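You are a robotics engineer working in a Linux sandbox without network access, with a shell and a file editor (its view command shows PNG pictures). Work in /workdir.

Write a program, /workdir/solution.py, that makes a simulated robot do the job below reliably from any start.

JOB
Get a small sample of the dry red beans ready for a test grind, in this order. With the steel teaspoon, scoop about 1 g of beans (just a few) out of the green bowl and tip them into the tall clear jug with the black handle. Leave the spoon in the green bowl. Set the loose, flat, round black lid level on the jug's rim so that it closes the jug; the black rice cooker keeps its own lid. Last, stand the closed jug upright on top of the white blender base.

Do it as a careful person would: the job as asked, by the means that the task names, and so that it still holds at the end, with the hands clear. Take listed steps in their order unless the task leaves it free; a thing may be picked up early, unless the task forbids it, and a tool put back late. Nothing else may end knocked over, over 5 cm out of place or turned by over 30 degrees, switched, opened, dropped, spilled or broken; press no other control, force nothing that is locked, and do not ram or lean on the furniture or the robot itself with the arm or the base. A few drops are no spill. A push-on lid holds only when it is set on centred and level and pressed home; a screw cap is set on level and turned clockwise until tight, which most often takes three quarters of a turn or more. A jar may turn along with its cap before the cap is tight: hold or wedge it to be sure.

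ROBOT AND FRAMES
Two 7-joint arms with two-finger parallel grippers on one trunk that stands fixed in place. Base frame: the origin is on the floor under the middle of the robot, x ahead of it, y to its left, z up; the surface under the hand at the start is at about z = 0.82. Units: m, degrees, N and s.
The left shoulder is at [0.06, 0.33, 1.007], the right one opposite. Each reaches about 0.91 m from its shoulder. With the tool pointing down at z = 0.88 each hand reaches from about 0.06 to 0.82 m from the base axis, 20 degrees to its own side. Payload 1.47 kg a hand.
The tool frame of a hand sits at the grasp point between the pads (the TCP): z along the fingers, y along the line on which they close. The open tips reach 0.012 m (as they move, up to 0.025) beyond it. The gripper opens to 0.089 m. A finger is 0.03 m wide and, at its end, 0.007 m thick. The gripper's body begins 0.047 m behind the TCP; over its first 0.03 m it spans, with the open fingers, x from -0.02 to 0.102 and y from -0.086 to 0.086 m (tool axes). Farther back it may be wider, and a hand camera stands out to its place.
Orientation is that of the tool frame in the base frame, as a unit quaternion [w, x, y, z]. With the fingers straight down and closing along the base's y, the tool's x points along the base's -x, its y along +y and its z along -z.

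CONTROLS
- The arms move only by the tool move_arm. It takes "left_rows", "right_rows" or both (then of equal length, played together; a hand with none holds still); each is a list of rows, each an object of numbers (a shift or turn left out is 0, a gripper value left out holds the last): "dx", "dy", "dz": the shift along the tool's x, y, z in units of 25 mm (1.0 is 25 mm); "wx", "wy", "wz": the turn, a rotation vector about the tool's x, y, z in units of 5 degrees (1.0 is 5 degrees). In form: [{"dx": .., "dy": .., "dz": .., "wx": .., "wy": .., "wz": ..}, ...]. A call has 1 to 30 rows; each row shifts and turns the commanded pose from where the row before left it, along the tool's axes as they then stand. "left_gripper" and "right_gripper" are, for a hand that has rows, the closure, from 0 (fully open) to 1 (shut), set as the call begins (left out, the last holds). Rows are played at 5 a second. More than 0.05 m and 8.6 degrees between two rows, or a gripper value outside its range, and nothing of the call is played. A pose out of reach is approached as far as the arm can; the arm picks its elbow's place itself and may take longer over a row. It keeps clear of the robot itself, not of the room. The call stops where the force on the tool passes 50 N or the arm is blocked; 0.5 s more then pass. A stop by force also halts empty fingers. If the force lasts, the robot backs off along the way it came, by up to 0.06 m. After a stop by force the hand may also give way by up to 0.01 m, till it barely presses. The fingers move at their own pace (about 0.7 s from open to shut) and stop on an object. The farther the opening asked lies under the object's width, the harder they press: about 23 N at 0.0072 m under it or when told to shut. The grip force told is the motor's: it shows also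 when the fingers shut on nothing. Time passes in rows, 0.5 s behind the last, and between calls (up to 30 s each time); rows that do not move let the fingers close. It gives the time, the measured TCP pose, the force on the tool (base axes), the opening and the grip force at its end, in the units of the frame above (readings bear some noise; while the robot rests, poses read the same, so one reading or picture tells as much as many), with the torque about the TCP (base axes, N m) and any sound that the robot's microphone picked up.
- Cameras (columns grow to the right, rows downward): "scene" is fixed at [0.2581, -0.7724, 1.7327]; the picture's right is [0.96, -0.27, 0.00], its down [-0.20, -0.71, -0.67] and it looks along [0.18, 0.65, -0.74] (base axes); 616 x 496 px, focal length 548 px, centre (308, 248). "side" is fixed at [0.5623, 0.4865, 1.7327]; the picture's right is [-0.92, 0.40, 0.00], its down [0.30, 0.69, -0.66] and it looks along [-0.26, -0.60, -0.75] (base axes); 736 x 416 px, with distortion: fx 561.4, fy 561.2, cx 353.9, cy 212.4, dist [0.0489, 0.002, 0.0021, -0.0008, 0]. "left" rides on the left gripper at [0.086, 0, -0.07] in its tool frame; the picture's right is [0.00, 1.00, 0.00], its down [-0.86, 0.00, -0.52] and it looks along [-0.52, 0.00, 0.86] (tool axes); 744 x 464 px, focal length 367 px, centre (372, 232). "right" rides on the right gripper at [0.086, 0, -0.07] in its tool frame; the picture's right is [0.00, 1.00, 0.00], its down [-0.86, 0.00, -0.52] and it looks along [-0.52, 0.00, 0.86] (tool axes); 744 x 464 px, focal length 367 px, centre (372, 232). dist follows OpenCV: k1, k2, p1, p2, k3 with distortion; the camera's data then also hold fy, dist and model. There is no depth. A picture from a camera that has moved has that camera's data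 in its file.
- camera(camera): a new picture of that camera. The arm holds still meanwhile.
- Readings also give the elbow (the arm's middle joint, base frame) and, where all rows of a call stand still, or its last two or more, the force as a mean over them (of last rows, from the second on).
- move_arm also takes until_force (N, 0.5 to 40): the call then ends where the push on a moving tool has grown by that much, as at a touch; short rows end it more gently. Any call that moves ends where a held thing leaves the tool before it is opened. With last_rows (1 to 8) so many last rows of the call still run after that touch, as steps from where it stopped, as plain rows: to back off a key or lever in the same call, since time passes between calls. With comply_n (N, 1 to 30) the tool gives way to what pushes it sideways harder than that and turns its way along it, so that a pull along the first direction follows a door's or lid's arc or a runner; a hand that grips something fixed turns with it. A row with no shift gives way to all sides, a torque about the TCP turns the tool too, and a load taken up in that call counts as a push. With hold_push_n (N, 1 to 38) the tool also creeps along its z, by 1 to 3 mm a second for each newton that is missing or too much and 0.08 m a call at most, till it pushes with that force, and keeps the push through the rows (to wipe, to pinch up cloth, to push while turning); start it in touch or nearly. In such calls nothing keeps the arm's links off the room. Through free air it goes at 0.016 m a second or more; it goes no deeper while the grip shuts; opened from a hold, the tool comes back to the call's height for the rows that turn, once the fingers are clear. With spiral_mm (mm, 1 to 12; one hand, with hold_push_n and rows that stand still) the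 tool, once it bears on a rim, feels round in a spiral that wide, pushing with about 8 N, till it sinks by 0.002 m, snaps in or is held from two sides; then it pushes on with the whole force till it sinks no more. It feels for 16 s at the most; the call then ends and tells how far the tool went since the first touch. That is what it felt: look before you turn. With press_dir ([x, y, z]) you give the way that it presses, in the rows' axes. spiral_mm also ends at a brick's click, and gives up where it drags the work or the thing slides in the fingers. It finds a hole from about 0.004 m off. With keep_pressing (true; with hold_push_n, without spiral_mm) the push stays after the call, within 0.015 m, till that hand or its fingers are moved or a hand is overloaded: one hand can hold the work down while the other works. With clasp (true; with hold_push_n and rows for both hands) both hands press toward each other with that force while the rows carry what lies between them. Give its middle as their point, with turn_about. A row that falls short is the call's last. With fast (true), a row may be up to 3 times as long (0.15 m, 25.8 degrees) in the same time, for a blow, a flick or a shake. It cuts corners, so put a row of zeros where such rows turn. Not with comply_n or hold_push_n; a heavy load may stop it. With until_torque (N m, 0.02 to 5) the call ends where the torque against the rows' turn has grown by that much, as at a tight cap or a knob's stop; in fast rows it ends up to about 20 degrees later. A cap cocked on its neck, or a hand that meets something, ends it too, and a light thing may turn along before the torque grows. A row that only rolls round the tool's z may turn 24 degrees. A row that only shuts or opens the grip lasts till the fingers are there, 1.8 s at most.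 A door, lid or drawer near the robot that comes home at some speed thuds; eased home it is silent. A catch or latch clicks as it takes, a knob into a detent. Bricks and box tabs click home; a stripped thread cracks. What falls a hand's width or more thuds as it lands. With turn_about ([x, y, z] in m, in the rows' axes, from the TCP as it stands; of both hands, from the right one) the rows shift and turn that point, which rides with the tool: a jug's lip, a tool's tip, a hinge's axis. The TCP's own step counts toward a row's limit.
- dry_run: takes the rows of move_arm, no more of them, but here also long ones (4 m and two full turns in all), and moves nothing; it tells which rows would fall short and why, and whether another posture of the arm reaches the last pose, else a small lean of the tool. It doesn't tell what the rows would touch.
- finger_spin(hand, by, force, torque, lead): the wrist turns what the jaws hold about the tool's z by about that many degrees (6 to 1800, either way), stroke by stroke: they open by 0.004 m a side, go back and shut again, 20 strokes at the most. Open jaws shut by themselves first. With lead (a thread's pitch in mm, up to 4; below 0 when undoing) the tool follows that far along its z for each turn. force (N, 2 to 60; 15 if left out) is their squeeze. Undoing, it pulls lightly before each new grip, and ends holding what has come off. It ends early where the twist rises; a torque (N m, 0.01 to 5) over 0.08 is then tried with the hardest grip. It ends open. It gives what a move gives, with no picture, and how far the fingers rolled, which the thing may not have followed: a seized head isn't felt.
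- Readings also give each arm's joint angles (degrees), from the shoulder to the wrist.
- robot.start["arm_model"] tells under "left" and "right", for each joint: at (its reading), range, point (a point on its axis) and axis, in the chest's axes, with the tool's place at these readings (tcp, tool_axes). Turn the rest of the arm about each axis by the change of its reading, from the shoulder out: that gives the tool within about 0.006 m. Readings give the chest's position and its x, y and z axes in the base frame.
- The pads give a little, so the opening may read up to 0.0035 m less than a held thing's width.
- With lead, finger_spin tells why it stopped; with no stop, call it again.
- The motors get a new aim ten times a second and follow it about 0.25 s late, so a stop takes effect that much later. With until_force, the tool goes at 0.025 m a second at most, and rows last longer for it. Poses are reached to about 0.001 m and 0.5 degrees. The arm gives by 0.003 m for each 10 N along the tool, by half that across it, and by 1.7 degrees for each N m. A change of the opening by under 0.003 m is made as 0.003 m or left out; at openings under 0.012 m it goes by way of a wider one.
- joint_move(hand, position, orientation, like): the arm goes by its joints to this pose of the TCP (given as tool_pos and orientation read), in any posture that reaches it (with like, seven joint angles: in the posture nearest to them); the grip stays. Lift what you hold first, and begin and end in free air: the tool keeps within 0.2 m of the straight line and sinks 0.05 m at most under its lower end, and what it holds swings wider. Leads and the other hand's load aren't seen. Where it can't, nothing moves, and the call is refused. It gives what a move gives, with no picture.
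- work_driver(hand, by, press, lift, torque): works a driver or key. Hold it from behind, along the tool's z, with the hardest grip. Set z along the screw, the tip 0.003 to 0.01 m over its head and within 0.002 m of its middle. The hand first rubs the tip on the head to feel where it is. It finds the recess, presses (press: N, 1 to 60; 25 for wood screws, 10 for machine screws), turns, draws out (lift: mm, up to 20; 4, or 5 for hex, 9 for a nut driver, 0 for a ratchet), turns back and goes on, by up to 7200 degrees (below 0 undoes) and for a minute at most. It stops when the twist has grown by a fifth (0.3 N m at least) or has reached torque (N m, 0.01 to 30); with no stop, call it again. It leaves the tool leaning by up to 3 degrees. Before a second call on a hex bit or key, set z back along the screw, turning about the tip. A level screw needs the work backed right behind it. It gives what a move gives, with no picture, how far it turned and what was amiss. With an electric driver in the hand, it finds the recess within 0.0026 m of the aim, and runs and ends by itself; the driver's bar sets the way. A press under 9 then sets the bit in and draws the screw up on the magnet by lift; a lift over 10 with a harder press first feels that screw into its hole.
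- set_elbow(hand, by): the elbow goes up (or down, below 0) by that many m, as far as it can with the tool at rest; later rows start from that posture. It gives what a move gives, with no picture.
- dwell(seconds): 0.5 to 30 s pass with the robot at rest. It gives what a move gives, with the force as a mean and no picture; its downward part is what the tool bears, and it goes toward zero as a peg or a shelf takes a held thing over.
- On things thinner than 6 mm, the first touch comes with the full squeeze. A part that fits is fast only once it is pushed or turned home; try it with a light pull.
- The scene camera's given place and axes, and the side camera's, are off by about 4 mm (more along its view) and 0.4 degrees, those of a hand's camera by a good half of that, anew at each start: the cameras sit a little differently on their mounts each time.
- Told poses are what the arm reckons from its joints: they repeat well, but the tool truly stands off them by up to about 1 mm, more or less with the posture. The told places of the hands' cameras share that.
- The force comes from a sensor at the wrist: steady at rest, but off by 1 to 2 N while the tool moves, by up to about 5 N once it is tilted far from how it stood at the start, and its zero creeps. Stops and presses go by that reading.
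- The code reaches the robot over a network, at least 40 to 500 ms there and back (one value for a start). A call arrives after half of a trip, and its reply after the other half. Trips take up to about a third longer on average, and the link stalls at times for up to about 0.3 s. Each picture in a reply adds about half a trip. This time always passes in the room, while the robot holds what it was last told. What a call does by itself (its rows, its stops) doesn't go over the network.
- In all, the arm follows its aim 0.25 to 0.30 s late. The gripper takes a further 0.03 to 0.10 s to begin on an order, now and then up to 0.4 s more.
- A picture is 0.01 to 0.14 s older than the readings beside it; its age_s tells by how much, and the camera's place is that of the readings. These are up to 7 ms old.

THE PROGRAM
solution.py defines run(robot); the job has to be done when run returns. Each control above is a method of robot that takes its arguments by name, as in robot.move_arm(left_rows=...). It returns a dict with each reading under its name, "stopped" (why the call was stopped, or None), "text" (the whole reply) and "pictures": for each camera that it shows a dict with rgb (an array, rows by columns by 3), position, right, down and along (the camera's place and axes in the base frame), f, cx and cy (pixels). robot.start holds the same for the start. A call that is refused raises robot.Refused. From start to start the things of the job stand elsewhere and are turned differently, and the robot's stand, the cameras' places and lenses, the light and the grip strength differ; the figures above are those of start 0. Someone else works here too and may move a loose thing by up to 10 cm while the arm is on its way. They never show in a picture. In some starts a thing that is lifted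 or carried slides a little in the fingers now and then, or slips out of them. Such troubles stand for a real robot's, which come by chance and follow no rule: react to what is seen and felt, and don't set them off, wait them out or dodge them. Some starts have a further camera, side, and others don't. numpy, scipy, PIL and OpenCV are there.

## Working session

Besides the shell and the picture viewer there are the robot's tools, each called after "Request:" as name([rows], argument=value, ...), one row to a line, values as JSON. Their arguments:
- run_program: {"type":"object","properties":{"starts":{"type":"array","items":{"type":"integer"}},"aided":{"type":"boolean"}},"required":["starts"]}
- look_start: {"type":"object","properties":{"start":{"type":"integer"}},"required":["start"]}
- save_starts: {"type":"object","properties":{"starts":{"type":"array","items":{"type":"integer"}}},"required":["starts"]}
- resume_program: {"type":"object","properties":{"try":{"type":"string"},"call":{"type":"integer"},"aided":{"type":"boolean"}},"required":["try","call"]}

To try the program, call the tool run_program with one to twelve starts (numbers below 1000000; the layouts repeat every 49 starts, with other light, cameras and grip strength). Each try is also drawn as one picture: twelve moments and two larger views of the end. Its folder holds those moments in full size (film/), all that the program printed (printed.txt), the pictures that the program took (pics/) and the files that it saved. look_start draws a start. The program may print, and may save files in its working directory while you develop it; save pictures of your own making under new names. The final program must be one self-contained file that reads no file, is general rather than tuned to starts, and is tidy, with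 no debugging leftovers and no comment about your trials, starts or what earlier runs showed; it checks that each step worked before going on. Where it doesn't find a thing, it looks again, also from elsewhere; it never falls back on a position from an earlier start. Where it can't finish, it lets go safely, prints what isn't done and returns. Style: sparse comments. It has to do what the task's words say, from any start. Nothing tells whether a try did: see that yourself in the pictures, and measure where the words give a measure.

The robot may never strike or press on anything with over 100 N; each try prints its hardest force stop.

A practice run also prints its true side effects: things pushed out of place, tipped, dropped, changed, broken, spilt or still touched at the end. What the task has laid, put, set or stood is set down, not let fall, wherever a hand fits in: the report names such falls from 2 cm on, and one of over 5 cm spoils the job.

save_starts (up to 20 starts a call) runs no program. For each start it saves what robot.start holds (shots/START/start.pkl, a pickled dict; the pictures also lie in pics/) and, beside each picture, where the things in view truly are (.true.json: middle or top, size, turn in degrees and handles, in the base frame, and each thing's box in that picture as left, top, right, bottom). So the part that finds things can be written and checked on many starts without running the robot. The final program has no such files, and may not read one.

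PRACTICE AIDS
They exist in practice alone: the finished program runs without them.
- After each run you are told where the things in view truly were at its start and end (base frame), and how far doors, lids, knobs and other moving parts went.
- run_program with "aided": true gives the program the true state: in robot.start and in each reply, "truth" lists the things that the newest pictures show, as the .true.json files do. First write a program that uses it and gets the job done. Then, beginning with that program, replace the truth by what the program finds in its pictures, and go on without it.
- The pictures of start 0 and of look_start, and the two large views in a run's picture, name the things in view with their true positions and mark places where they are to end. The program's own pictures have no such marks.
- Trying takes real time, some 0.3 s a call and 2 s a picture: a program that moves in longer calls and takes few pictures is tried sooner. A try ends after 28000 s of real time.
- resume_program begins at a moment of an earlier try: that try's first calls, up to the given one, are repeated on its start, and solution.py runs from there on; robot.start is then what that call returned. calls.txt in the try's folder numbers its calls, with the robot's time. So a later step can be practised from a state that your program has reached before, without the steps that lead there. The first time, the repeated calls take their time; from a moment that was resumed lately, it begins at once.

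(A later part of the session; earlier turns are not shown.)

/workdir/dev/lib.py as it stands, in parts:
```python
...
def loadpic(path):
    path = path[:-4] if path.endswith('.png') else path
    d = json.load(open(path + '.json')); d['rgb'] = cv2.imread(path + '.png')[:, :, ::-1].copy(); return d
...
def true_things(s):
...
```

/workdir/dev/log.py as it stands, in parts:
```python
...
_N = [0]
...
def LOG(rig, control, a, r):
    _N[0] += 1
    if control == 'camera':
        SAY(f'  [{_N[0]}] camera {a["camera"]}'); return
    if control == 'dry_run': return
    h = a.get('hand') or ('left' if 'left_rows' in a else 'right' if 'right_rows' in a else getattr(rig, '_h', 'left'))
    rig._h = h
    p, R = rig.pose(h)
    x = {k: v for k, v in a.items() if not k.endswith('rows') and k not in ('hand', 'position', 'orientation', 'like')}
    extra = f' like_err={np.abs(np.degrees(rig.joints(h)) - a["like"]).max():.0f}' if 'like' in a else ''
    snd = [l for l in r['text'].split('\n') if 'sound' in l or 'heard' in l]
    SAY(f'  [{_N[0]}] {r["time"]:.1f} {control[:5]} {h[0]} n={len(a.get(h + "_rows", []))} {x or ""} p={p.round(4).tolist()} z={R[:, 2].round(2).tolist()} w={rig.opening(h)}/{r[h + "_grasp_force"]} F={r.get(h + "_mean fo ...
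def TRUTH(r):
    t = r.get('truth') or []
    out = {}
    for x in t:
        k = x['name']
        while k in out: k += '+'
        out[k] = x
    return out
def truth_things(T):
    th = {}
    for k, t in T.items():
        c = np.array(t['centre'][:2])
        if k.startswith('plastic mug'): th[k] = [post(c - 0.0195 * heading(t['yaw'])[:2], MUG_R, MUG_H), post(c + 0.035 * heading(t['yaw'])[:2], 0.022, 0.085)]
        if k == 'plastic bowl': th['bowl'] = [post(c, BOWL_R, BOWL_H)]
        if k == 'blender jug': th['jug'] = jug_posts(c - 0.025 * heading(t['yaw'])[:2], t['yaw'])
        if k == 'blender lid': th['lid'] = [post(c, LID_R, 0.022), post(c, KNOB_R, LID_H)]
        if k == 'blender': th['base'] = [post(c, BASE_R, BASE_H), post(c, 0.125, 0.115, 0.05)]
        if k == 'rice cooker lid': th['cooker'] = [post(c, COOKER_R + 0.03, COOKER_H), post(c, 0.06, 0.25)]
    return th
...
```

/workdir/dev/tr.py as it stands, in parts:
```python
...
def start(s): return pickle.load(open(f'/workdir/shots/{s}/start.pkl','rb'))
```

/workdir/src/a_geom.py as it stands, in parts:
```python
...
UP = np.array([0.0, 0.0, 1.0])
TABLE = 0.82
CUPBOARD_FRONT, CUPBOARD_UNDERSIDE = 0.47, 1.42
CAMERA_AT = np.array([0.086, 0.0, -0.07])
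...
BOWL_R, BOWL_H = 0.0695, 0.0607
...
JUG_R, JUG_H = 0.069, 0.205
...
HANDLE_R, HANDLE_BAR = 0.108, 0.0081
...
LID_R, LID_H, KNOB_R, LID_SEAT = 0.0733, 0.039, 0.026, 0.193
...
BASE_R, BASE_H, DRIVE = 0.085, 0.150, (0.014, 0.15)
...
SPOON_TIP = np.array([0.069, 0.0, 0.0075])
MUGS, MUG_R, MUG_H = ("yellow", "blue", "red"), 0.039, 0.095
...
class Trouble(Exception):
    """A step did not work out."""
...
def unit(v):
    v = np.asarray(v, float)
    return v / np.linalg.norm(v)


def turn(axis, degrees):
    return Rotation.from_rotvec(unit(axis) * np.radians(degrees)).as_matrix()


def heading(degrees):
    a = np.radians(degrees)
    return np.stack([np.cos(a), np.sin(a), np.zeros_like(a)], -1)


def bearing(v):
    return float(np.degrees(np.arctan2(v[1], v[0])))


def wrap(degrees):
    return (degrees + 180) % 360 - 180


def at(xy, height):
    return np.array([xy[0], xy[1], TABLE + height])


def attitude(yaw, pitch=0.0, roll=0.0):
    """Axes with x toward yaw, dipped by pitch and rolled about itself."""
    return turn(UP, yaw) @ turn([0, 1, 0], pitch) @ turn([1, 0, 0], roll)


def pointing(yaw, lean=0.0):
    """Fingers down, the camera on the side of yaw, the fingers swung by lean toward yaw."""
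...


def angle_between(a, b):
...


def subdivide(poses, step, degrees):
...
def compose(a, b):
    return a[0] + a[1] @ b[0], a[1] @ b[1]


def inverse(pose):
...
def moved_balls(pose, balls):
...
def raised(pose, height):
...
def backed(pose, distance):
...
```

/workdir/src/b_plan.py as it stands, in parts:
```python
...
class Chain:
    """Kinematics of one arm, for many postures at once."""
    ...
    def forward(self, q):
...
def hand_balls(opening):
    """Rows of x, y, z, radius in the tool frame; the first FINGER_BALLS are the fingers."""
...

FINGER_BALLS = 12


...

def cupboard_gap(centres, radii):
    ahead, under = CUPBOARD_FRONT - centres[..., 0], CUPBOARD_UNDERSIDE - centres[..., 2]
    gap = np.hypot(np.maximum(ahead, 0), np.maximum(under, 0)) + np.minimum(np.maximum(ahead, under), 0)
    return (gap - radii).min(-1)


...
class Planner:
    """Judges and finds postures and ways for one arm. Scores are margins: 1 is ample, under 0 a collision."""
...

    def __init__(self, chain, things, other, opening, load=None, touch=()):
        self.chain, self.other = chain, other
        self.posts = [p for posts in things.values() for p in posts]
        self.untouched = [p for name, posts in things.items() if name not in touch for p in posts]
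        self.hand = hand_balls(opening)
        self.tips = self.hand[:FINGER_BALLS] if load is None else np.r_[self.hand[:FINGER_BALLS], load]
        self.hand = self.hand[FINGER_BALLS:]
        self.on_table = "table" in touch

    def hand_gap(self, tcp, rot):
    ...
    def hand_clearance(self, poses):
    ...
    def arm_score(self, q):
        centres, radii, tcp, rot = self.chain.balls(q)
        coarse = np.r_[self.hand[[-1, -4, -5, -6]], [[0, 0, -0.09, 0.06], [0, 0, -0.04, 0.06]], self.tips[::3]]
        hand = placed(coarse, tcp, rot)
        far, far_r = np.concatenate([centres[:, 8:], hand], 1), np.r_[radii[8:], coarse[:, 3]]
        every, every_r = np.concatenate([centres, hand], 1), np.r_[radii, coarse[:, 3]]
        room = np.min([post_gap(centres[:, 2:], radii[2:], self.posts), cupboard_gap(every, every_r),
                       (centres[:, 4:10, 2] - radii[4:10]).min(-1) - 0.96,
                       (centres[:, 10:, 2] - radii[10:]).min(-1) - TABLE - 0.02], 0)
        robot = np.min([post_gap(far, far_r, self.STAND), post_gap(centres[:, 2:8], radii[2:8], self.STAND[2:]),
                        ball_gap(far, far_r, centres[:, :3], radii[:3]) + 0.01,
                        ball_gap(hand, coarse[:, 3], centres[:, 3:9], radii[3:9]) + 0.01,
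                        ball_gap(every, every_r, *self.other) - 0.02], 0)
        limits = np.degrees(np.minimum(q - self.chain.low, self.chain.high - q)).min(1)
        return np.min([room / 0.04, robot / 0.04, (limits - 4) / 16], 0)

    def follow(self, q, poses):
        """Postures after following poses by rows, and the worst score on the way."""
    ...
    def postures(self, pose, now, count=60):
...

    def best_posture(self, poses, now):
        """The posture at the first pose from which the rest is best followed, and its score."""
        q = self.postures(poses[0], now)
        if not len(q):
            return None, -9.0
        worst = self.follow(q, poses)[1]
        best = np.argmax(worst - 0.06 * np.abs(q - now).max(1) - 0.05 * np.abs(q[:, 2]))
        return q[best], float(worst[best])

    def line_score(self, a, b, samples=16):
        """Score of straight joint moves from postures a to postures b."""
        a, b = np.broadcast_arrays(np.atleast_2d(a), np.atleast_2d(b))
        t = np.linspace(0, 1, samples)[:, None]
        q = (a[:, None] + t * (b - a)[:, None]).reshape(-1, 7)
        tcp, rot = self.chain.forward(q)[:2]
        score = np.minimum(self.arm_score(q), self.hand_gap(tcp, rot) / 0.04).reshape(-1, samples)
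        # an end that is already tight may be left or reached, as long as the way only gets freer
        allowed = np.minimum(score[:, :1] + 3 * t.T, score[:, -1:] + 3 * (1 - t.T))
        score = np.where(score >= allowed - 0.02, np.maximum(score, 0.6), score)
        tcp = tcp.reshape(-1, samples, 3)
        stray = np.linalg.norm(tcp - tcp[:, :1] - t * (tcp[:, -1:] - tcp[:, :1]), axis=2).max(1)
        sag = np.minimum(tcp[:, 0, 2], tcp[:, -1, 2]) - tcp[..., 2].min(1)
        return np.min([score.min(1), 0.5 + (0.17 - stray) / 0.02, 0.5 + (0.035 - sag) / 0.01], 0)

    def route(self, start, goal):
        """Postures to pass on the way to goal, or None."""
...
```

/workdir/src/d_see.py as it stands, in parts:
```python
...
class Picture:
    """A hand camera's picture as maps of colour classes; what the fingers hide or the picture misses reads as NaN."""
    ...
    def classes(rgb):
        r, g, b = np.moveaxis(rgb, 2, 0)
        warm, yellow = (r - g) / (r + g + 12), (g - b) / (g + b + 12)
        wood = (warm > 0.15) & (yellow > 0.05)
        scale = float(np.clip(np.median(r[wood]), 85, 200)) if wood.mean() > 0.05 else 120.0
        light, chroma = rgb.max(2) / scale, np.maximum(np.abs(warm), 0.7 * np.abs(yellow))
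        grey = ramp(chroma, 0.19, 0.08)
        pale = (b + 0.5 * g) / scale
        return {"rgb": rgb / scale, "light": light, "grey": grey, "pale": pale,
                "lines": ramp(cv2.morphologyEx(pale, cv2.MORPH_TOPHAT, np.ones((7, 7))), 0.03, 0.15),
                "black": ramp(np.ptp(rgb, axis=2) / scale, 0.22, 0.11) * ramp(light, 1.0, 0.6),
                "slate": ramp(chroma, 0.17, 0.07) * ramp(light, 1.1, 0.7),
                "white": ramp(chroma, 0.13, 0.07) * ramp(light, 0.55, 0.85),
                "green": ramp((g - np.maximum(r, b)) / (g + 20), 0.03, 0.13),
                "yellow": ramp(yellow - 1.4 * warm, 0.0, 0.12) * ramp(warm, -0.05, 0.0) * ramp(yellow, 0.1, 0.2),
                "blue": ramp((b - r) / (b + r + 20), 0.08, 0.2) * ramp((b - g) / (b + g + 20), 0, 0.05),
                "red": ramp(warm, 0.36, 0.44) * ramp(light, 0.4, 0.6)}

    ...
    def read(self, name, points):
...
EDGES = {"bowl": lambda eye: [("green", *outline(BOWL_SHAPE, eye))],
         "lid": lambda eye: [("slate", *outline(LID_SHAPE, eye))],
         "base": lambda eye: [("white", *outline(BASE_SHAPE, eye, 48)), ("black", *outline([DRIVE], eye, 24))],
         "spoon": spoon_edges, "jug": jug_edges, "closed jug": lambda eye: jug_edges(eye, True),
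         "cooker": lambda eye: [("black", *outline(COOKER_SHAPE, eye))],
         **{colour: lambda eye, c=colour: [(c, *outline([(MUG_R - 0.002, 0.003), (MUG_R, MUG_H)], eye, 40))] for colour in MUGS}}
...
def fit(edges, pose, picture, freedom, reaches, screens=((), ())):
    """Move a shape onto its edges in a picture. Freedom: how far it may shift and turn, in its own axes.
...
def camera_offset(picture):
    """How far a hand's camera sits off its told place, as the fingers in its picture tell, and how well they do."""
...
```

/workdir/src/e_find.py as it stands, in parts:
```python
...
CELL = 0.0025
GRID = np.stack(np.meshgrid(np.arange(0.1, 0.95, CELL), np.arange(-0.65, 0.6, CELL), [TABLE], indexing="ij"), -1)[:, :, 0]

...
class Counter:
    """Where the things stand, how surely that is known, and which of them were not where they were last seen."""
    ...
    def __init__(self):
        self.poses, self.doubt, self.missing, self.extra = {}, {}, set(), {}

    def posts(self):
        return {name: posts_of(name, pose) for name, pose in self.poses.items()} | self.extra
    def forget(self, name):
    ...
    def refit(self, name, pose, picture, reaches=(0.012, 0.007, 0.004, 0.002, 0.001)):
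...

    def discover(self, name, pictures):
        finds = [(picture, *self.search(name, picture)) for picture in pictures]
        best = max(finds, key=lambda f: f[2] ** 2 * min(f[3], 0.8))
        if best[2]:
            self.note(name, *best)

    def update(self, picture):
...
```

```bash
cd /workdir && python3 - <<'E'
s=open('src/b_plan.py').read()
s=s.replace('''def cupboard_gap(centres, radii):
    ahead, under = CUPBOARD_FRONT - centres[..., 0]''','''def cupboard_gap(centres, radii, front):
    ahead, under = front - centres[..., 0]''')
s=s.replace('''    def __init__(self, chain, things, other, opening, load=None, touch=()):
        self.chain, self.other = chain, other
''','''    def __init__(self, chain, counter, other, opening, load, touch):
        self.chain, self.other, self.cupboard = chain, (other[:, :3], other[:, 3]), counter.back - CUPBOARD_DEPTH
        things = counter.posts()
''')
s=s.replace("self.hand[:FINGER_BALLS] if load is None else np.r_[self.hand[:FINGER_BALLS], load]","np.r_[self.hand[:FINGER_BALLS], load]")
s=s.replace("cupboard_gap(every, every_r)","cupboard_gap(every, every_r, self.cupboard)")
a=s.index('    def best_posture'); b=s.index('    def line_score')
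s=s[:a]+s[b:]
s=s.rstrip()+'''


def follow_legs(legs, q):
    """The worst score of each posture over legs, which are pairs of a planner and poses."""
    worst = np.ones(len(q))
    for planner, poses in legs:
        live = worst > -1
        if live.any():
            q = q.copy()
            q[live], scores = planner.follow(q[live], poses)
            worst[live] = np.minimum(worst[live], scores)
    return worst


def best_posture(legs, now):
    """The posture at the first pose from which the legs are best followed, and its score."""
    room = min(planner.hand_clearance(poses) for planner, poses in legs) / 0.015
    q = legs[0][0].postures(legs[0][1][0], now) if room > 0 else []
    if not len(q):
        return None, -1.0
    worst = follow_legs(legs, q)
    best = np.argmax(np.minimum(worst, 0.8) - 0.06 * np.abs(q - now).max(1) - 0.05 * np.abs(q[:, 2]) + (worst > 0))
    return q[best], min(room, float(worst[best]))


def best_of(options, rate, what):
    """From pairs of a penalty and an option, the option whose score less its penalty is highest."""
    best, best_score = None, -np.inf
    for penalty, option in sorted(options, key=lambda pair: pair[0]):
        if AMPLE - penalty <= best_score:
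            break
        score = min(rate(*option), AMPLE)
        if score > 0 and score - penalty > best_score:
            best, best_score = option, score - penalty
    if best is None:
        raise Trouble(f"no clear way to {what}")
    SAY('   best', what, best, round(best_score, 2))  #DEV
    return best


'''
s=s.replace('FINGER_BALLS = 12','FINGER_BALLS = 12\nAMPLE = 0.7')
open('src/b_plan.py','w').write(s)
s=open('src/a_geom.py').read()
s=s.replace('CUPBOARD_FRONT, CUPBOARD_UNDERSIDE = 0.47, 1.42','CUPBOARD_DEPTH, CUPBOARD_UNDERSIDE = 0.32, 1.42\nSAFE_HEIGHT = TABLE + 0.27')
open('src/a_geom.py','w').write(s)
s=open('src/e_find.py').read()
s=s.replace('''{}, {}, set(), {}
''','''{}, {}, set(), {}
        self.back = 0.78
''')
s=s.replace('''    def discover(self''','''    def measure_back(self, pictures):
        """Where the wooden top meets the wall, which carries the cupboard."""
        wood = np.max([np.nan_to_num(picture.read("wood", GRID)) for picture in pictures], 0)
        rows = np.flatnonzero((wood > 0.5).sum(1) * CELL > 0.12)
        if len(rows):
            self.back = max(self.back, GRID[rows[-1], 0, 0])

    def discover(self''')
s=s.replace("np.arange(0.1, 0.95, CELL)","np.arange(0.1, 1.05, CELL)")
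open('src/e_find.py','w').write(s)
s=open('src/d_see.py').read()
s=s.replace('''"grey": grey, "pale": pale,''','''"grey": grey, "pale": pale, "wood": wood.astype(np.float32),''')
open('src/d_see.py','w').write(s)
E
cat > src/f_rig.py <<'E'
# ---------------------------------------------------------------- the robot

def ring_of_balls(radius, height, size, count):
    return [[*(radius * out[:2]), height, size] for out in heading(np.arange(count) * 360.0 / count)]


LOADS = {"spoon": [(0.057, 0, 0.007, 0.011), (0.041, 0, 0.008, 0.014), (0.02, 0, 0.011, 0.005), (-0.03, 0, 0.005, 0.006), (-0.062, 0, 0.003, 0.006)],
         "lid": ring_of_balls(0.061, 0.013, 0.013, 20) + ring_of_balls(0.037, 0.016, 0.016, 10),
         "closed jug": ring_of_balls(0.038, 0.013, 0.013, 10) + [(0, 0, 0.06, 0.056), (0, 0, 0.11, 0.064), (0, 0, 0.16, 0.07)]
         + ring_of_balls(0.058, JUG_H, 0.017, 14)}


def other(hand):
    return HANDS[hand == "left"]


class Rig:
    """The robot's controls, its last readings and what it knows of the counter."""

    def __init__(self, robot):
        self.robot, self.state = robot, robot.start
        chest = np.array(robot.start["chest position"])
        self.chains = {hand: Chain(robot.start["arm_model"][hand], chest) for hand in HANDS}
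        self.counter = Counter()
        self.offsets = {hand: np.zeros(3) for hand in HANDS}
        self.parked = {}
        self.holder = self.held = self.in_hand = None

    def call(self, control, **arguments):
        try:
            reply = getattr(self.robot, control)(**arguments)
        except self.robot.Refused as why:
            raise Trouble(f"{control} was refused ({why})") from None
        if "left_tool_pos" in reply:
            self.state = reply
        LOG(self, control, arguments, reply)  #DEV
        return reply

    def pose(self, hand):
        w, x, y, z = self.state[hand + "_orientation"]
        return np.array(self.state[hand + "_tool_pos"]), Rotation.from_quat([x, y, z, w]).as_matrix()

    def joints(self, hand):
        return np.radians(self.state[hand + "_joint angles"])

    def opening(self, hand):
        return self.state[hand + "_gripper_width"]

    def arm_balls(self, hand, q):
        centres, radii, tcp, rot = self.chains[hand].balls(q[None])
        return np.r_[np.c_[centres[0], radii], moved_balls((tcp[0], rot[0]), hand_balls(self.opening(hand)))]

    def picture(self, hand, data=None):
        balls = {"arm": self.arm_balls(other(hand), self.joints(other(hand)))}
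        if self.held:
            balls[self.held] = moved_balls(compose(self.pose(self.holder), self.in_hand), LOADS[self.held])
        data = data or self.call("camera", camera=hand)["pictures"][hand]
        return Picture(data, self.opening(hand), self.offsets[hand], balls)

    def look(self, hand):
        """Bring the counter up to date from both hands' cameras; returns this hand's picture."""
        picture = self.picture(hand)
        self.counter.update(picture)
        self.counter.update(self.picture(other(hand)))
        return picture

    def planner(self, hand, touch=(), opening=None, load=None, ahead=False):
        """Load is a thing's name and pose in the hand; ahead reckons with the other arm as parked."""
        if load is None and hand == self.holder:
            load = self.held, self.in_hand
        balls = moved_balls(load[1], LOADS[load[0]]) if load else np.zeros((0, 4))
        rest = self.arm_balls(other(hand), self.parked[other(hand)] if ahead else self.joints(other(hand)))
        return Planner(self.chains[hand], self.counter, rest, self.opening(hand) if opening is None else opening, balls, touch)

    def move(self, hand, poses, step=0.04, degrees=8.0, **options):
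        """Follow poses by rows; returns why it stopped, if it did."""
        poses = subdivide([self.pose(hand)] + list(poses), step, degrees)
        rows = []
        for (p0, r0), (p1, r1) in zip(poses, poses[1:]):
            values = np.r_[r0.T @ (p1 - p0) / 0.025, Rotation.from_matrix(r0.T @ r1).as_rotvec(degrees=True) / 5]
            rows.append(dict(zip(("dx", "dy", "dz", "wx", "wy", "wz"), values.tolist())))
        for part in np.array_split(np.arange(len(rows)), (len(rows) + 29) // 30):
            stopped = self.call("move_arm", **{hand + "_rows": [rows[i] for i in part]}, **options)["stopped"]
            (p, r), goal = self.pose(hand), poses[part[-1] + 1]
            if stopped or np.linalg.norm(p - goal[0]) > 0.012 or angle_between(r, goal[1]) > 4:
                return stopped or "out of reach"
        return None

    def go(self, hand, *poses, **options):
        stopped = self.move(hand, poses, **options)
        if stopped:
            raise Trouble(f"the {hand} hand did not get where it should ({stopped})")

    def creep(self, hand, *poses):
        self.go(hand, *poses, step=0.01, degrees=4, until_force=4)

    def touch(self, hand, shift, force, step=0.002):
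        """Move straight until something is felt; returns whether it was."""
        p, r = self.pose(hand)
        return bool(self.move(hand, [(p + shift, r)], step=step, until_force=force))

    def grip(self, hand, opening):
        closure = float(np.clip(1 - opening / 0.089, 0, 1))
        self.call("move_arm", **{hand + "_rows": [{"dx": 0.0}], hand + "_gripper": closure})
        return self.opening(hand)

    def feel(self, hand):
        """The steady force and torque on the tool."""
        reply = self.call("dwell", seconds=0.6)
        return np.array(reply[hand + "_mean force"]), np.array(reply[hand + "_ft_torque"])

    def travel(self, hand, legs):
        """Bring the hand through free air to the first pose of the legs, in a posture from which it can follow them."""
        first = legs[0][1][0]
        for _ in range(4):
            free, now = self.planner(hand), self.joints(hand)
            goal, score = best_posture(legs, now)
            if score <= 0:
                raise Trouble(f"the {hand} arm finds no clear posture")
            direct = [self.pose(hand), first]
            if free.hand_clearance(direct) >= min(0.03, free.hand_clearance(direct[:1]), free.hand_clearance(direct[1:])) - 0.002:
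                there, worst = free.follow(now[None], direct)
                if worst[0] >= min(0.5, score - 0.1, free.arm_score(now[None])[0] - 0.05) and follow_legs(legs, there)[0] >= min(0.5, 0.7 * score):
                    return self.go(hand, first, step=0.048, degrees=8.4)
            way = free.route(now, goal)
            if way is None:
                raise Trouble(f"the {hand} arm finds no clear way")
            for q in way:
                tcp, rot = self.chains[hand].forward(q[None])[:2]
                x, y, z, w = Rotation.from_matrix(rot[0]).as_quat().tolist()
                stopped = self.call("joint_move", hand=hand, position=tcp[0].tolist(), orientation=[w, x, y, z],
                                    like=np.degrees(q).tolist())["stopped"]
                if stopped:
                    raise Trouble(f"the {hand} arm was stopped ({stopped})")
                if np.abs(self.joints(hand) - q).max() > 0.25:
                    break
            else:
                if follow_legs(legs, self.joints(hand)[None])[0] >= min(0.3, 0.5 * score):
                    return
        raise Trouble(f"the {hand} arm did not take the posture asked")

    def withdraw(self, hand):
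        """Lift the hand out from among the things, by the freest way."""
        p, r = self.pose(hand)
        if p[2] > SAFE_HEIGHT - 0.015:
            return
        planner, now = self.planner(hand, ("table",)), self.joints(hand)[None]
        asides = [0.02 * UP, -0.04 * r[:, 2], -0.09 * r[:, 2]] + [0.05 * out + 0.02 * UP for out in heading(np.arange(0, 360, 45))]
        ways = [[(p + aside, r), (np.r_[(p + aside)[:2], SAFE_HEIGHT], r)] for aside in asides]

        def freedom(way):
            poses = subdivide([(p, r)] + way, 0.01, 8)
            gaps = planner.hand_gap(np.array([q for q, _ in poses]), np.array([r] * len(poses)))
            return np.minimum(gaps - 0.015, 0).sum() + 0.1 * min(planner.follow(now, [(p, r)] + way)[1][0], 0.3)

        self.go(hand, *max(ways, key=freedom), step=0.015, until_force=8)

    def park(self, hand):
        """Wait at the side, watching the counter."""
        side = 1 if hand == "left" else -1
        pose = np.array([0.27, 0.48 * side, 1.22]), pointing(118 * side, -12)
        if np.linalg.norm(self.pose(hand)[0] - pose[0]) > 0.02:
            self.withdraw(hand)
            self.travel(hand, [(self.planner(hand), [pose])])
            self.parked[hand] = self.joints(hand)


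E
cat > src/g_job.py <<'E'
# ---------------------------------------------------------------- ways of the hand and of what it holds

STROKE = [(-0.012, 0.02), (0.0, 0.0065), (0.02, 0.0065), (0.033, 0.0075), (0.04, 0.015), (0.044, 0.024), (0.046, 0.035), (0.046, 0.05), (0.045, 0.085)]


def descent(grip, slant, heights):
    """Poses that come down to a grip pose, from the safe height on, sloping by slant from behind the camera's side."""
    p, r = grip
    back = -np.tan(np.radians(slant)) * unit(np.cross(r[:, 1], UP) * np.sign(-r[2, 2]))
    back *= np.sign(back @ -r[:, 0] * slant) if slant else 0
    return [(p + h * UP + min(h, 0.15) * back, r) for h in (max(SAFE_HEIGHT - p[2], heights[0] + 0.03), *heights)]


def spoon_descent(spoon, lean, slant):
    p, r = spoon
    tool = pointing(bearing(r[:, 0]), lean)
    grip = p + 0.002 * r[:, 0] + 0.015 * np.sin(np.radians(lean)) * UP - 0.025 * tool[:, 2]
    back = -np.tan(np.radians(slant)) * r[:, 0]
    return [(grip + h * UP + min(h - 0.005, 0.15) * back, tool) for h in (SAFE_HEIGHT - grip[2], 0.15, 0.07, 0.005)]


def spoon_at(centre, yaw, ahead, height, pitch=None):
    """The spoon with its tip ahead of a centre; without a pitch, as flat as the bowl's rim lets it."""
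    if pitch is None:
        run, rise = ahead + 0.066, BOWL_H - height
        pitch = max(0.0, np.degrees(np.arctan2(rise, run) + np.arcsin(0.009 / np.hypot(rise, run))))
    r = attitude(yaw, pitch)
    return at(centre, height) + ahead * heading(yaw) - r @ SPOON_TIP, r


def into_bowl(bowl, yaw):
    return [spoon_at(bowl, yaw, -0.012, height, 46) for height in (0.22, 0.15, 0.08)]


def scoop(bowl, yaw):
    return [spoon_at(bowl, yaw, *point) for point in STROKE] + [spoon_at(bowl, yaw, 0.04, 0.115, -22), spoon_at(bowl, yaw, 0.04, 0.115, -8)]


def to_jug(bowl, yaw, jug, jug_yaw):
    return [spoon_at(bowl, yaw, 0.04, JUG_H + 0.055, -8), spoon_at(jug, jug_yaw, 0.0, JUG_H + 0.055, -8)]


def pour(jug, yaw):
    return [spoon_at(jug, yaw, 0.0, JUG_H + 0.015, 20), spoon_at(jug, yaw, -0.005, JUG_H - 0.01, 72)]


def laying(bowl, yaw):
    return [spoon_at(bowl, yaw, -0.008, 0.02, 46), spoon_at(bowl, yaw, 0.005, 0.008, 45), spoon_at(bowl, yaw, 0.03, 0.008, 33)]


def lid_descent(lid, yaw, lean):
    tool = pointing(yaw, lean)
    tilt = np.sin(np.radians(lean))
    grip = lid[0] + (0.0275 + 0.015 * abs(tilt)) * UP + 0.015 * tilt * heading(yaw) - 0.0205 * tool[:, 2]
    return [(grip + h * UP, tool) for h in (SAFE_HEIGHT - grip[2], 0.13, 0.05, 0.0)]


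def jug_descent(jug, side, swing, dip):
    p, r = jug
    tool = pointing(bearing(r[:, 0]) + side * (90 + swing), 90 - dip)
    grip = p + HANDLE_R * r[:, 0] + 0.133 * UP - 0.004 * tool[:, 2], tool
    far = backed(grip, 0.1)
    return [raised(far, max(SAFE_HEIGHT + 0.02 - far[0][2], 0.02)), far, backed(grip, 0.055), grip]


def carrying(start, goal, height, turned):
    """A level thing lifted from one place and brought over another, its foot at that height."""
    return [start, (at(start[0], height), start[1]), (at(goal, height), turn(UP, turned) @ start[1])]


def gripping(in_hand, poses):
    """The tool's poses that put a held thing in these poses."""
    return [compose(pose, inverse(in_hand)) for pose in poses]


# ---------------------------------------------------------------- the job

class Job(Rig):

    def __init__(self, robot):
        super().__init__(robot)
        self.beans = self.strokes = 0
        self.yaws = []

    def where(self, name):
        return self.counter.poses[name]

    def survey(self):
        pictures = {hand: [self.picture(hand, self.robot.start["pictures"][hand])] for hand in HANDS}
        self.counter.measure_back([pictures[hand][0] for hand in HANDS])
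        for hand in HANDS:
            self.park(hand)
        for hand in HANDS:
            pictures[hand].append(self.picture(hand))
            offsets, found = zip(*map(camera_offset, pictures[hand]))
            self.offsets[hand] = np.average(offsets, 0, np.array(found) ** 4 + 1e-9) * (max(found) > 0.5)
            SAY('   offsets', hand, np.round(1000 * np.array(offsets), 1).tolist(), np.round(found, 2))  #DEV
            for picture in pictures[hand]:
                picture.eye = picture.eye + picture.tool[1] @ self.offsets[hand]
        pictures = pictures["left"] + pictures["right"]
        for name in ("bowl", "jug", "lid", "base", "cooker", *MUGS, "spoon"):
            self.counter.discover(name, pictures)
        self.counter.missing |= {"bowl", "jug", "lid", "base", "spoon"} - self.counter.poses.keys()
        SAY('   back', self.counter.back)  #DEV
        for picture in pictures[1::2]:
            self.counter.update(picture)
        self.find_missing()

    def find_missing(self):
        """Look from one place after another until all is found again."""
        views = [(hand, None) for hand in HANDS] + [("left", (0.3, 0.12)), ("right", (0.3, -0.25)), ("left", (0.22, -0.05)), ("right", (0.42, -0.1)), ("left", (0.42, 0.25))]
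        for hand, place in views:
            if not self.counter.missing:
                return
            if place and self.held:
                hand = other(self.holder)
            if place:
                try:
                    if not self.held:
                        self.park(other(hand))
                    self.travel(hand, [(self.planner(hand), [(np.array([*place, 1.22]), pointing(180, 12))])])
                except Trouble:
                    continue
            picture = self.picture(hand)
            self.counter.update(picture)
            for name in sorted(self.counter.missing):
                self.counter.discover(name, [picture])
        if self.counter.missing:
            raise Trouble("cannot find the " + " and the ".join(sorted(self.counter.missing)))

    def rate(self, hand, legs):
        return best_posture(legs, self.joints(hand))[1]

    def check_way(self, hand, name, was, poses, touch):
        """Look, and make sure that the thing aimed at is still about where it was and that the way is clear."""
        picture = self.look(hand)
        now = self.where(name)
        if self.counter.missing:
            raise Trouble(f"the {min(self.counter.missing)} is not where it was")
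        if np.linalg.norm(now[0] - was[0]) > 0.02 or angle_between(now[1], was[1]) > 10:
            raise Trouble(f"the {name} has moved")
        if self.planner(hand, touch).hand_clearance(poses()) < -0.003:
            raise Trouble("something stands in the way")
        return picture

    def close_in(self, hand, name, way, touch):
        was = self.where(name)
        for stage in range(1, len(way())):
            self.check_way(hand, name, was, lambda: [self.pose(hand)] + way()[stage:], touch)
            self.creep(hand, way()[stage])

    def take_hold(self, hand, name, tool):
        self.holder, self.held, self.in_hand = hand, name, compose(inverse(tool), self.counter.forget(name))

    def let_go(self, opening):
        hand, name, pose = self.holder, self.held, compose(self.pose(self.holder), self.in_hand)
        self.holder = self.held = None
        self.grip(hand, opening)
        return name, pose

    def bring(self, poses, **options):
        self.go(self.holder, *gripping(self.in_hand, poses), **options)

    # ------------------------------------------------------------ beans

    def spoon_legs(self, hand, in_hand, yaw, jug_yaw):
        bowl, jug, load = self.where("bowl")[0], self.where("jug")[0], ("spoon", in_hand)
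        first = gripping(in_hand, into_bowl(bowl, yaw) + scoop(bowl, yaw))
        second = gripping(in_hand, scoop(bowl, yaw)[-1:] + to_jug(bowl, yaw, jug, jug_yaw))
        third = second[-1:] + gripping(in_hand, pour(jug, jug_yaw))
        return [(self.planner(hand, touch, 0.007, load, True), poses) for touch, poses in ((("bowl", "table"), first), ((), second), (("jug",), third))]

    def plan_stroke(self, hand, in_hand):
        """The heading of a stroke through beans that the last strokes left alone, and the heading for tipping."""
        now = bearing((self.pose(hand)[1] @ in_hand[1])[:, 0]) if self.yaws else 0.0
        worn = lambda yaw: sum(0.3 * 0.6 ** k for k, old in enumerate(self.yaws[::-1]) if abs(wrap(yaw - old)) < 25)
        options = [(worn(yaw) + abs(wrap(yaw - now)) / 600 + abs(more) / 500, (yaw, yaw + more)) for yaw in range(-180, 180, 30) for more in (0, -50, 50)]
        return best_of(options, lambda *yaws: self.rate(hand, self.spoon_legs(hand, in_hand, *yaws)), "scoop and tip the beans")

    def take_spoon(self):
        spoon, bowl = self.where("spoon"), self.where("bowl")[0]
        legs = lambda hand, *how: [(self.planner(hand, ("table", "spoon"), 0.02, ahead=True), spoon_descent(spoon, *how))]
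        scoops = {}

        def rate(hand, *how):
            score = self.rate(hand, legs(hand, *how))
            if score > 0 and hand not in scoops:
                try:
                    scoops[hand] = self.plan_stroke(hand, compose(inverse(spoon_descent(spoon, 25, 0)[-1]), raised(spoon, 0.005)))
                except Trouble:
                    scoops[hand] = None
            return score if scoops.get(hand) else -1

        ways = [(25, 12), (25, 0), (30, 30), (18, 0), (38, 38), (18, -20), (48, 45), (8, 0)]
        usual = "left" if spoon[0][1] + bowl[1] > -0.05 else "right"
        hand, *how = best_of([(0.04 * k + 0.1 * (hand != usual), (hand, *way)) for hand in HANDS for k, way in enumerate(ways)], rate, "reach the spoon")
        way = lambda: spoon_descent(self.where("spoon"), *how)
        self.park(other(hand))
        self.grip(hand, 0.02)
        self.travel(hand, legs(hand, *how))
        self.close_in(hand, "spoon", way, ("table", "spoon"))
        for _ in range(3):
            picture = self.picture(hand)
            offset, found = camera_offset(picture)
            SAY('   offset', np.round(1000 * offset, 2), round(found, 2))  #DEV
            if found > 0.6:
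                self.offsets[hand] = self.offsets[hand] + offset
                picture.eye = picture.eye + picture.tool[1] @ offset
            pose, found, in_sight = self.counter.refit("spoon", self.where("spoon"), picture, (0.005, 0.002, 0.001, 0.0005))
            if not found:
                self.counter.missing.add("spoon")
                raise Trouble("the spoon is not between the fingers")
            self.counter.poses["spoon"] = pose
            shift, (p, r) = way()[-1][0] - picture.tool[0], self.pose(hand)
            SAY('   centring', np.round(1000 * r.T @ shift, 2), round(found, 2), round(angle_between(picture.tool[1], way()[-1][1]), 2))  #DEV
            if abs(shift @ r[:, 1]) < 0.00025:
                break
            self.go(hand, (p + shift, way()[-1][1]))
        if not self.touch(hand, -0.012 * UP, 3):
            raise Trouble("the fingers did not meet the counter")
        self.picture(hand)  #DEV
        width = self.grip(hand, 0)
        picture = self.picture(hand)
        self.take_hold(hand, "spoon", picture.tool)
        self.see_spoon(picture)
        self.go(hand, raised(self.pose(hand), 0.012), step=0.004)
        self.go(hand, *way_back(self.pose(hand), spoon_descent(pose, *how)), step=0.025)
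        self.see_spoon(self.picture(hand))

    def see_spoon(self, picture):
        """Measure how the spoon sits in the fingers."""
        pose, found, in_sight = fit(EDGES["spoon"], compose(picture.tool, self.in_hand), picture,
                                    (0.004, 0.001, 0.001, 0.2, 0.1, 0.03), (0.006, 0.003, 0.0015, 0.0008, 0.0005))
        HELD(self, pose, found, in_sight)  #DEV
        if found > 0.5:
            self.in_hand = compose(inverse(picture.tool), pose)

    def fetch_beans(self):
        while self.strokes < 6:
            if not self.held:
                self.take_spoon()
            hand, was = self.holder, self.where("bowl")
            yaw, jug_yaw = self.plan_stroke(hand, self.in_hand)
            legs = self.spoon_legs(hand, self.in_hand, yaw, jug_yaw)
            self.travel(hand, legs)
            for stage in (1, 2):
                self.check_way(hand, "bowl", was, lambda: self.spoon_legs(hand, self.in_hand, yaw, jug_yaw)[0][1][stage - 1:], ("bowl", "table"))
                self.creep(hand, gripping(self.in_hand, into_bowl(self.where("bowl")[0], yaw))[stage])
            self.see_spoon(self.check_way(hand, "bowl", was, lambda: [self.pose(hand)], ("bowl", "table")))
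            bowl = self.where("bowl")[0]
            self.strokes += 1
            self.yaws.append(yaw)
            self.bring(scoop(bowl, yaw)[:1], step=0.02)
            self.bring(scoop(bowl, yaw)[1:-2], step=0.005, degrees=2.5)
            self.picture(hand)  #DEV
            self.bring(scoop(bowl, yaw)[-2:], step=0.01, degrees=3)
            MARK(self, 'count')  #DEV
            self.picture(hand)
            if self.strokes in (3, 6):
                jug = self.where("jug")[0]
                self.bring(to_jug(bowl, yaw, jug, jug_yaw), step=0.015, degrees=4)
                self.look(hand)
                jug = self.where("jug")[0]
                self.bring(pour(jug, jug_yaw), step=0.01, degrees=5)
                self.picture(hand)
                r = attitude(jug_yaw, 0, 20) @ self.in_hand[1].T
                self.go(hand, gripping(self.in_hand, to_jug(bowl, yaw, jug, jug_yaw))[-1], (at(jug, 0.375) - r @ CAMERA_AT, r))
                MARK(self, 'injug')  #DEV
                self.picture(hand)
            else:
                self.bring([spoon_at(bowl, yaw, 0.0, 0.08, 20), spoon_at(bowl, yaw, 0.0, 0.045, 70)], step=0.015, degrees=6)
                self.bring(into_bowl(bowl, yaw)[:1], step=0.03)

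    def leave_spoon(self):
        if not self.held:
            self.take_spoon()
        hand, was = self.holder, self.where("bowl")
        way = lambda yaw: gripping(self.in_hand, into_bowl(self.where("bowl")[0], yaw) + laying(self.where("bowl")[0], yaw))
        legs = lambda yaw: [(self.planner(hand, ("bowl", "table"), 0.025), way(yaw) + [raised(backed(way(yaw)[-1], 0.05), 0.1)])]
        now = bearing(compose(self.pose(hand), self.in_hand)[1][:, 0])
        yaw, = best_of([(abs(wrap(yaw - now)) / 600, (yaw,)) for yaw in range(-180, 180, 30)], lambda yaw: self.rate(hand, legs(yaw)), "lay the spoon in the bowl")
        self.travel(hand, legs(yaw))
        self.close_in(hand, "bowl", lambda: way(yaw)[:3], ("bowl", "table"))
        self.see_spoon(self.check_way(hand, "bowl", was, lambda: way(yaw)[2:], ("bowl", "table")))
        self.go(hand, way(yaw)[3], step=0.02)
        self.go(hand, *way(yaw)[4:], step=0.005, degrees=2.5)
        _, pose = self.let_go(0.025)
        self.go(hand, backed(self.pose(hand), 0.05), step=0.015)
        self.counter.extra["spoon handle"] = [[*(pose[0] - 0.06 * pose[1][:, 0])[:2], 0.015, TABLE + 0.05, TABLE + 0.09]]
        self.picture(hand)
        self.withdraw(hand)

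    # ------------------------------------------------------------ lid

    def lid_legs(self, hand, yaw, lean, turned):
        lid, jug = self.where("lid"), self.where("jug")[0]
        down = lid_descent(lid, yaw, lean)
        load = "lid", compose(inverse(down[-1]), lid)
        over = gripping(load[1], carrying(lid, jug, JUG_H + 0.03, turned))
        seat = raised(over[-1], LID_SEAT - JUG_H - 0.03)
        return [(self.planner(hand, ("lid",), 0.075, ahead=True), down),
                (self.planner(hand, ("lid", "table"), 0.052, load, True), over),
                (self.planner(hand, ("lid", "jug"), 0.075, load, True), [over[-1], seat, backed(seat, 0.04)])]

    def close_jug(self):
        options = [(0.15 * (hand == "left") + abs(lean) / 150 + abs(turned) / 400 + abs(wrap(yaw - 180)) / 1000, (hand, yaw, lean, turned))
                   for hand in HANDS for yaw in range(0, 360, 45) for lean in (0, -15, 15) for turned in (0, -45, 45)]
        hand, yaw, lean, turned = best_of(options, lambda hand, *how: self.rate(hand, self.lid_legs(hand, *how)), "put the lid on the jug")
        self.park(other(hand))
        self.grip(hand, 0.075)
        self.travel(hand, self.lid_legs(hand, yaw, lean, turned))
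        self.close_in(hand, "lid", lambda: lid_descent(self.where("lid"), yaw, lean), ("lid",))
        width = self.grip(hand, 0)
        lid = self.where("lid")
        self.take_hold(hand, "lid", self.pose(hand))
        self.see_lid(self.picture(hand))
        self.bring([raised(lid, 0.02)], step=0.005)
        self.bring(carrying(lid, self.where("jug")[0], JUG_H + 0.03, turned)[1:2], step=0.025)
        self.look(hand)
        over = carrying(lid, self.where("jug")[0], JUG_H + 0.03, turned)[-1]
        self.bring([over], step=0.025)
        self.see_lid(self.look(hand))
        over = carrying(lid, self.where("jug")[0], JUG_H + 0.008, turned)[-1]
        self.bring([over], step=0.01)
        f0, t0 = self.feel(hand)
        self.touch(hand, -0.03 * UP, 3)
        f1, t1 = self.feel(hand)
        SAY('   seat', compose(self.pose(hand), self.in_hand)[0] - [0, 0, TABLE + LID_SEAT], f1 - f0, t1 - t0)  #DEV
        self.picture(hand)
        self.let_go(0.075)
        self.go(hand, backed(self.pose(hand), 0.04), step=0.015)
        self.counter.poses["closed jug"], self.counter.doubt["closed jug"] = self.counter.forget("jug"), 0.01
        self.look(hand)

    def see_lid(self, picture):
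        pose, found, in_sight = fit(EDGES["lid"], compose(picture.tool, self.in_hand), picture,
                                    (0.004, 0.004, 0.002, 0.03, 0.03, 0), (0.008, 0.004, 0.002, 0.001))
        HELD(self, pose, found, in_sight)  #DEV
        if found > 0.5:
            self.in_hand = compose(inverse(picture.tool), pose)

    # ------------------------------------------------------------ jug

    def jug_legs(self, hand, side, swing, dip, turned):
        jug, base = self.where("closed jug"), self.where("base")[0]
        down = jug_descent(jug, side, swing, dip)
        load = "closed jug", compose(inverse(down[-1]), jug)
        over = gripping(load[1], carrying(jug, base, BASE_H + 0.025, turned))
        seat = raised(over[-1], -0.025)
        legs = [(self.planner(hand, ("closed jug",), 0.03, ahead=True), down)]
        self.counter.forget("closed jug")
        legs += [(self.planner(hand, ("table",), 0.018, load, True), over), (self.planner(hand, ("base",), 0.03, load, True), [over[-1], seat]),
                 (self.planner(hand, (), 0.03, ahead=True), [seat, backed(seat, 0.08)])]
        self.counter.poses["closed jug"] = jug
        return legs

    def mount_jug(self):
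        options = [(abs(dip - 43) / 70 + abs(swing - 20) / 80 + abs(turned) / 600, (hand, side, swing, dip, turned))
                   for hand in HANDS for side in (-1, 1) for swing, dip in ((20, 43), (28, 43), (22, 35), (22, 52)) for turned in (0, -35, 35, -70, 70, -110, 110)]
        hand, *how, turned = best_of(options, lambda hand, *how: self.rate(hand, self.jug_legs(hand, *how)), "put the jug on the base")
        self.park(other(hand))
        self.grip(hand, 0.03)
        self.travel(hand, self.jug_legs(hand, *how, turned))
        self.close_in(hand, "closed jug", lambda: jug_descent(self.where("closed jug"), *how), ("closed jug",))
        f0, t0 = self.feel(hand)
        width = self.grip(hand, 0)
        jug = self.where("closed jug")
        self.take_hold(hand, "closed jug", self.pose(hand))
        self.see_jug(self.picture(hand))
        self.go(hand, raised(self.pose(hand), 0.025), step=0.004)
        f1, t1 = self.feel(hand)
        SAY('   lifted', f1 - f0, t1 - t0)  #DEV
        self.see_jug(self.picture(hand))
        self.bring(carrying(jug, self.where("base")[0], BASE_H + 0.025, turned)[1:2], step=0.015, degrees=3)
        self.see_jug(self.look(hand))
        self.bring(carrying(jug, self.where("base")[0], BASE_H + 0.025, turned)[2:], step=0.015, degrees=3)
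        self.see_jug(self.look(hand))
        self.bring(carrying(jug, self.where("base")[0], BASE_H + 0.01, turned)[2:], step=0.005, degrees=2)
        self.see_jug(self.picture(hand))
        f0, t0 = self.feel(hand)
        self.touch(hand, -0.025 * UP, 7)
        f1, t1 = self.feel(hand)
        SAY('   stood', compose(self.pose(hand), self.in_hand)[0] - [0, 0, TABLE + BASE_H], f1 - f0, t1 - t0)  #DEV
        self.picture(hand)
        _, pose = self.let_go(0.03)
        self.creep(hand, backed(self.pose(hand), 0.08))
        self.counter.poses["closed jug"] = at(pose[0], BASE_H), attitude(bearing(pose[1][:, 0]))
        self.look(hand)

    def see_jug(self, picture):
        pose, found, in_sight = fit(EDGES["closed jug"], compose(picture.tool, self.in_hand), picture,
                                    (0.01, 0.01, 0.005, 0.08, 0.08, 0.1), (0.015, 0.008, 0.004, 0.002, 0.001))
        HELD(self, pose, found, in_sight)  #DEV
        if found > 0.4:
            self.in_hand = compose(inverse(picture.tool), pose)

    def recover(self):
        for hand in HANDS:
            if hand == self.holder and self.opening(hand) < 0.002:
                name, pose = self.let_go(0.02)
                self.counter.poses[name], self.counter.doubt[name] = (at(pose[0], 0), attitude(bearing(pose[1][:, 0]))), 0.1
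                self.counter.missing.add(name)
            self.withdraw(hand)
        self.find_missing()


def way_back(pose, way):
    return [(p, pose[1]) for p, _ in way[-2::-1]]


def run(robot):
    job = Job(robot)
    for step in (job.survey, job.fetch_beans, job.leave_spoon, job.close_jug, job.mount_jug):
        for attempt in range(4):
            try:
                SAY('STEP', step.__name__, attempt)  #DEV
                if attempt:
                    job.recover()
                step()
                break
            except Trouble as trouble:
                SAY('TROUBLE', trouble)  #DEV
                print(step.__name__, str(trouble)[:110])
        else:
            return
E
python3 - <<'E'
s=open('/workdir/src/g_job.py').read()
a=s.index('def descent('); b=s.index('def spoon_descent')
open('/workdir/src/g_job.py','w').write(s[:a]+s[b:])
s=open('/workdir/dev/log.py').read()
a=s.index('def truth_things'); b=s.index('_IDS =')
s=s[:s.index('_IDS =')]
s=s[:a]
s=s.replace('''    _N[0] += 1
    if control == 'camera':
        SAY(f'  [{_N[0]}] camera {a["camera"]}'); return''','''    _N[0] += 1
    _T.update(TRUTH(r))
    if control == 'camera':
        SAY(f'  [{_N[0]}] camera {a["camera"]}')
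        _P.append((_N[0], a['camera'], rig.opening(a['camera']), rig.offsets[a['camera']], rig.held, rig.holder, rig.in_hand, dict(rig.counter.poses), TRUTH(r), _M.pop() if _M else None))
        _pickle.dump(_P, open('pics.pkl', 'wb')); return''')
s='import pickle as _pickle\n_T, _P, _M = {}, [], []\n'+s+'''_NAMES = {'bowl': 'plastic bowl', 'lid': 'blender lid', 'base': 'blender', 'spoon': 'teaspoon', 'jug': 'blender jug', 'closed jug': 'blender jug'}
def MARK(rig, what): _M.append(what)
def NOTE(name, old, pose, found, in_sight, doubt):
    t = _T.get(_NAMES.get(name)); err = ''
    if t:
        c = np.array(t['centre'][:2]) - (0.025 * heading(t['yaw'])[:2] if 'jug' in name else 0)
        err = f' err={(1000 * (pose[0][:2] - c)).round(1).tolist()}' + (f",{wrap(bearing(pose[1][:, 0]) - t['yaw']):.1f}" if name in ('spoon', 'jug', 'closed jug') else '')
    d = 1000 * np.linalg.norm(pose[0] - old[0]) if old else -1
    SAY(f'   note {name} {pose[0][:2].round(4).tolist()} {bearing(pose[1][:, 0]):.0f} f={found:.2f} s={in_sight:.2f} doubt={1000 * doubt:.1f} moved={d:.1f}{err}')
def HELD(rig, pose, found, in_sight):
    was = compose(rig.pose(rig.holder), rig.in_hand); d = compose(inverse(was), pose); t = _T.get(_NAMES[rig.held], {})
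    e = Rotation.from_matrix(pose[1]).as_euler('ZYX', degrees=True).round(1).tolist()
    SAY(f'   held {rig.held} f={found:.2f} s={in_sight:.2f} shift={(1000 * d[0]).round(1).tolist()} turn={Rotation.from_matrix(d[1]).as_rotvec(degrees=True).round(1).tolist()} at={pose[0].round(4).tolist()} ypr={e} true={t.get("centre")} {t.get("yaw")} tilt={t.get("tilt")} z={t.get("foot_top_z")}')
'''
open('/workdir/dev/log2.py','w').write(s)
E
cat > build.sh <<'E'
#!/bin/bash
# ./build.sh -> dev build with logging; ./build.sh final -> tidy build
cd /workdir
if [ "$1" = final ]; then cat src/*.py | grep -v '#DEV$' > solution.py; else cat src/*.py dev/log2.py "$@" > solution.py; fi
python3 -m py_compile solution.py && wc -l solution.py
E
cat >> dev/lib.py <<'E'
def SAY(*a): pass
def NOTE(*a): pass
def HELD(*a): pass
def MARK(*a): pass
def LOG(*a): pass
E
./build.sh; cat > tmp/t8.py <<'E'
exec(open('/workdir/dev/lib.py').read())
out=[]
for s in range(0,49):
    pics=[Picture(loadpic(f'shots/{s}/pics/000_{h}'),0.0888) for h in HANDS]
    c=Counter(); c.measure_back(pics); T,m=true_things(s)
    c.discover('yellow',pics)
    out.append((s,round(float(c.back),3),round(float(c.back-c.poses['yellow'][0][0]),3) if 'yellow' in c.poses else None, round(float(c.back-T['jug'][0][0]),3), round(float(c.back-T['base'][0][0]),2)))
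print(out)
E
python3 tmp/t8.py
```

```text
1340 solution.py
[(0, 0.85, 0.522, 0.38, 0.17), (1, 0.923, 0.478, 0.337, 0.22), (2, 0.845, 0.557, 0.419, 0.19), (3, 0.845, 0.519, 0.375, 0.26), (4, 0.843, 0.549, 0.406, 0.12), (5, 0.85, 0.515, 0.38, 0.15), (6, 0.848, 0.517, 0.378, 0.12), (7, 0.848, 0.516, 0.378, 0.16), (8, 0.85, 0.522, 0.38, 0.16), (9, 0.85, 0.474, 0.337, 0.11), (10, 0.888, 0.51, 0.381, 0.1), (11, 0.895, 0.517, 0.375, 0.09), (12, 0.895, 0.513, 0.38, 0.11), (13, 0.855, 0.528, 0.385, 0.14), (14, 0.848, 0.453, 0.38, 0.13), (15, 0.85, 0.52, 0.38, 0.18), (16, 0.898, 0.516, 0.378, 0.13), (17, 0.903, 0.462, 0.322, 0.12), (18, 0.893, 0.516, 0.373, 0.08), (19, 0.895, 0.548, 0.406, 0.18), (20, 0.99, 0.514, 0.37, 0.22), (21, 0.863, 0.486, 0.346, 0.12), (22, 0.843, 0.515, 0.373, 0.22), (23, 0.858, 0.487, 0.369, 0.18), (24, 0.895, 0.514, 0.375, 0.13), (25, 0.845, 0.511, 0.375, 0.2), (26, 0.843, 0.516, 0.373, 0.18), (27, 0.85, 0.484, 0.379, 0.19), (28, 0.898, 0.516, 0.378, 0.16), (29, 0.903, 0.453, 0.373, 0.1), (30, 0.843, 0.511, 0.373, 0.12), (31, 0.908, 0.48, 0.42, 0.17), (32, 0.848, 0.518, 0.378, 0.16), (33, 0.843, 0.514, 0.373, 0.16), (34, 0.843, 0.514, 0.373, 0.11), (35, 0.845, 0.518, 0.375, 0.17), (36, 0.895, 0.514, 0.375, 0.19), (37, 0.848, 0.52, 0.378, 0.24), (38, 0.843, 0.513, 0.373, 0.26), (39, 0.838, 0.505, 0.368, 0.12), (40, 0.85, 0.518, 0.38, 0.16), (41, 0.848, 0.516, 0.378, 0.16), (42, 0.903, 0.518, 0.383, 0.13), (43, 0.855, 0.459, 0.324, 0.15), (44, 0.85, 0.517, 0.38, 0.11), (45, 0.845, 0.516, 0.375, 0.15), (46, 0.848, 0.518, 0.378, 0.13), (47, 0.85, None, 0.38, 0.18), (48, 0.85, 0.52, 0.38, 0.22)]
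```

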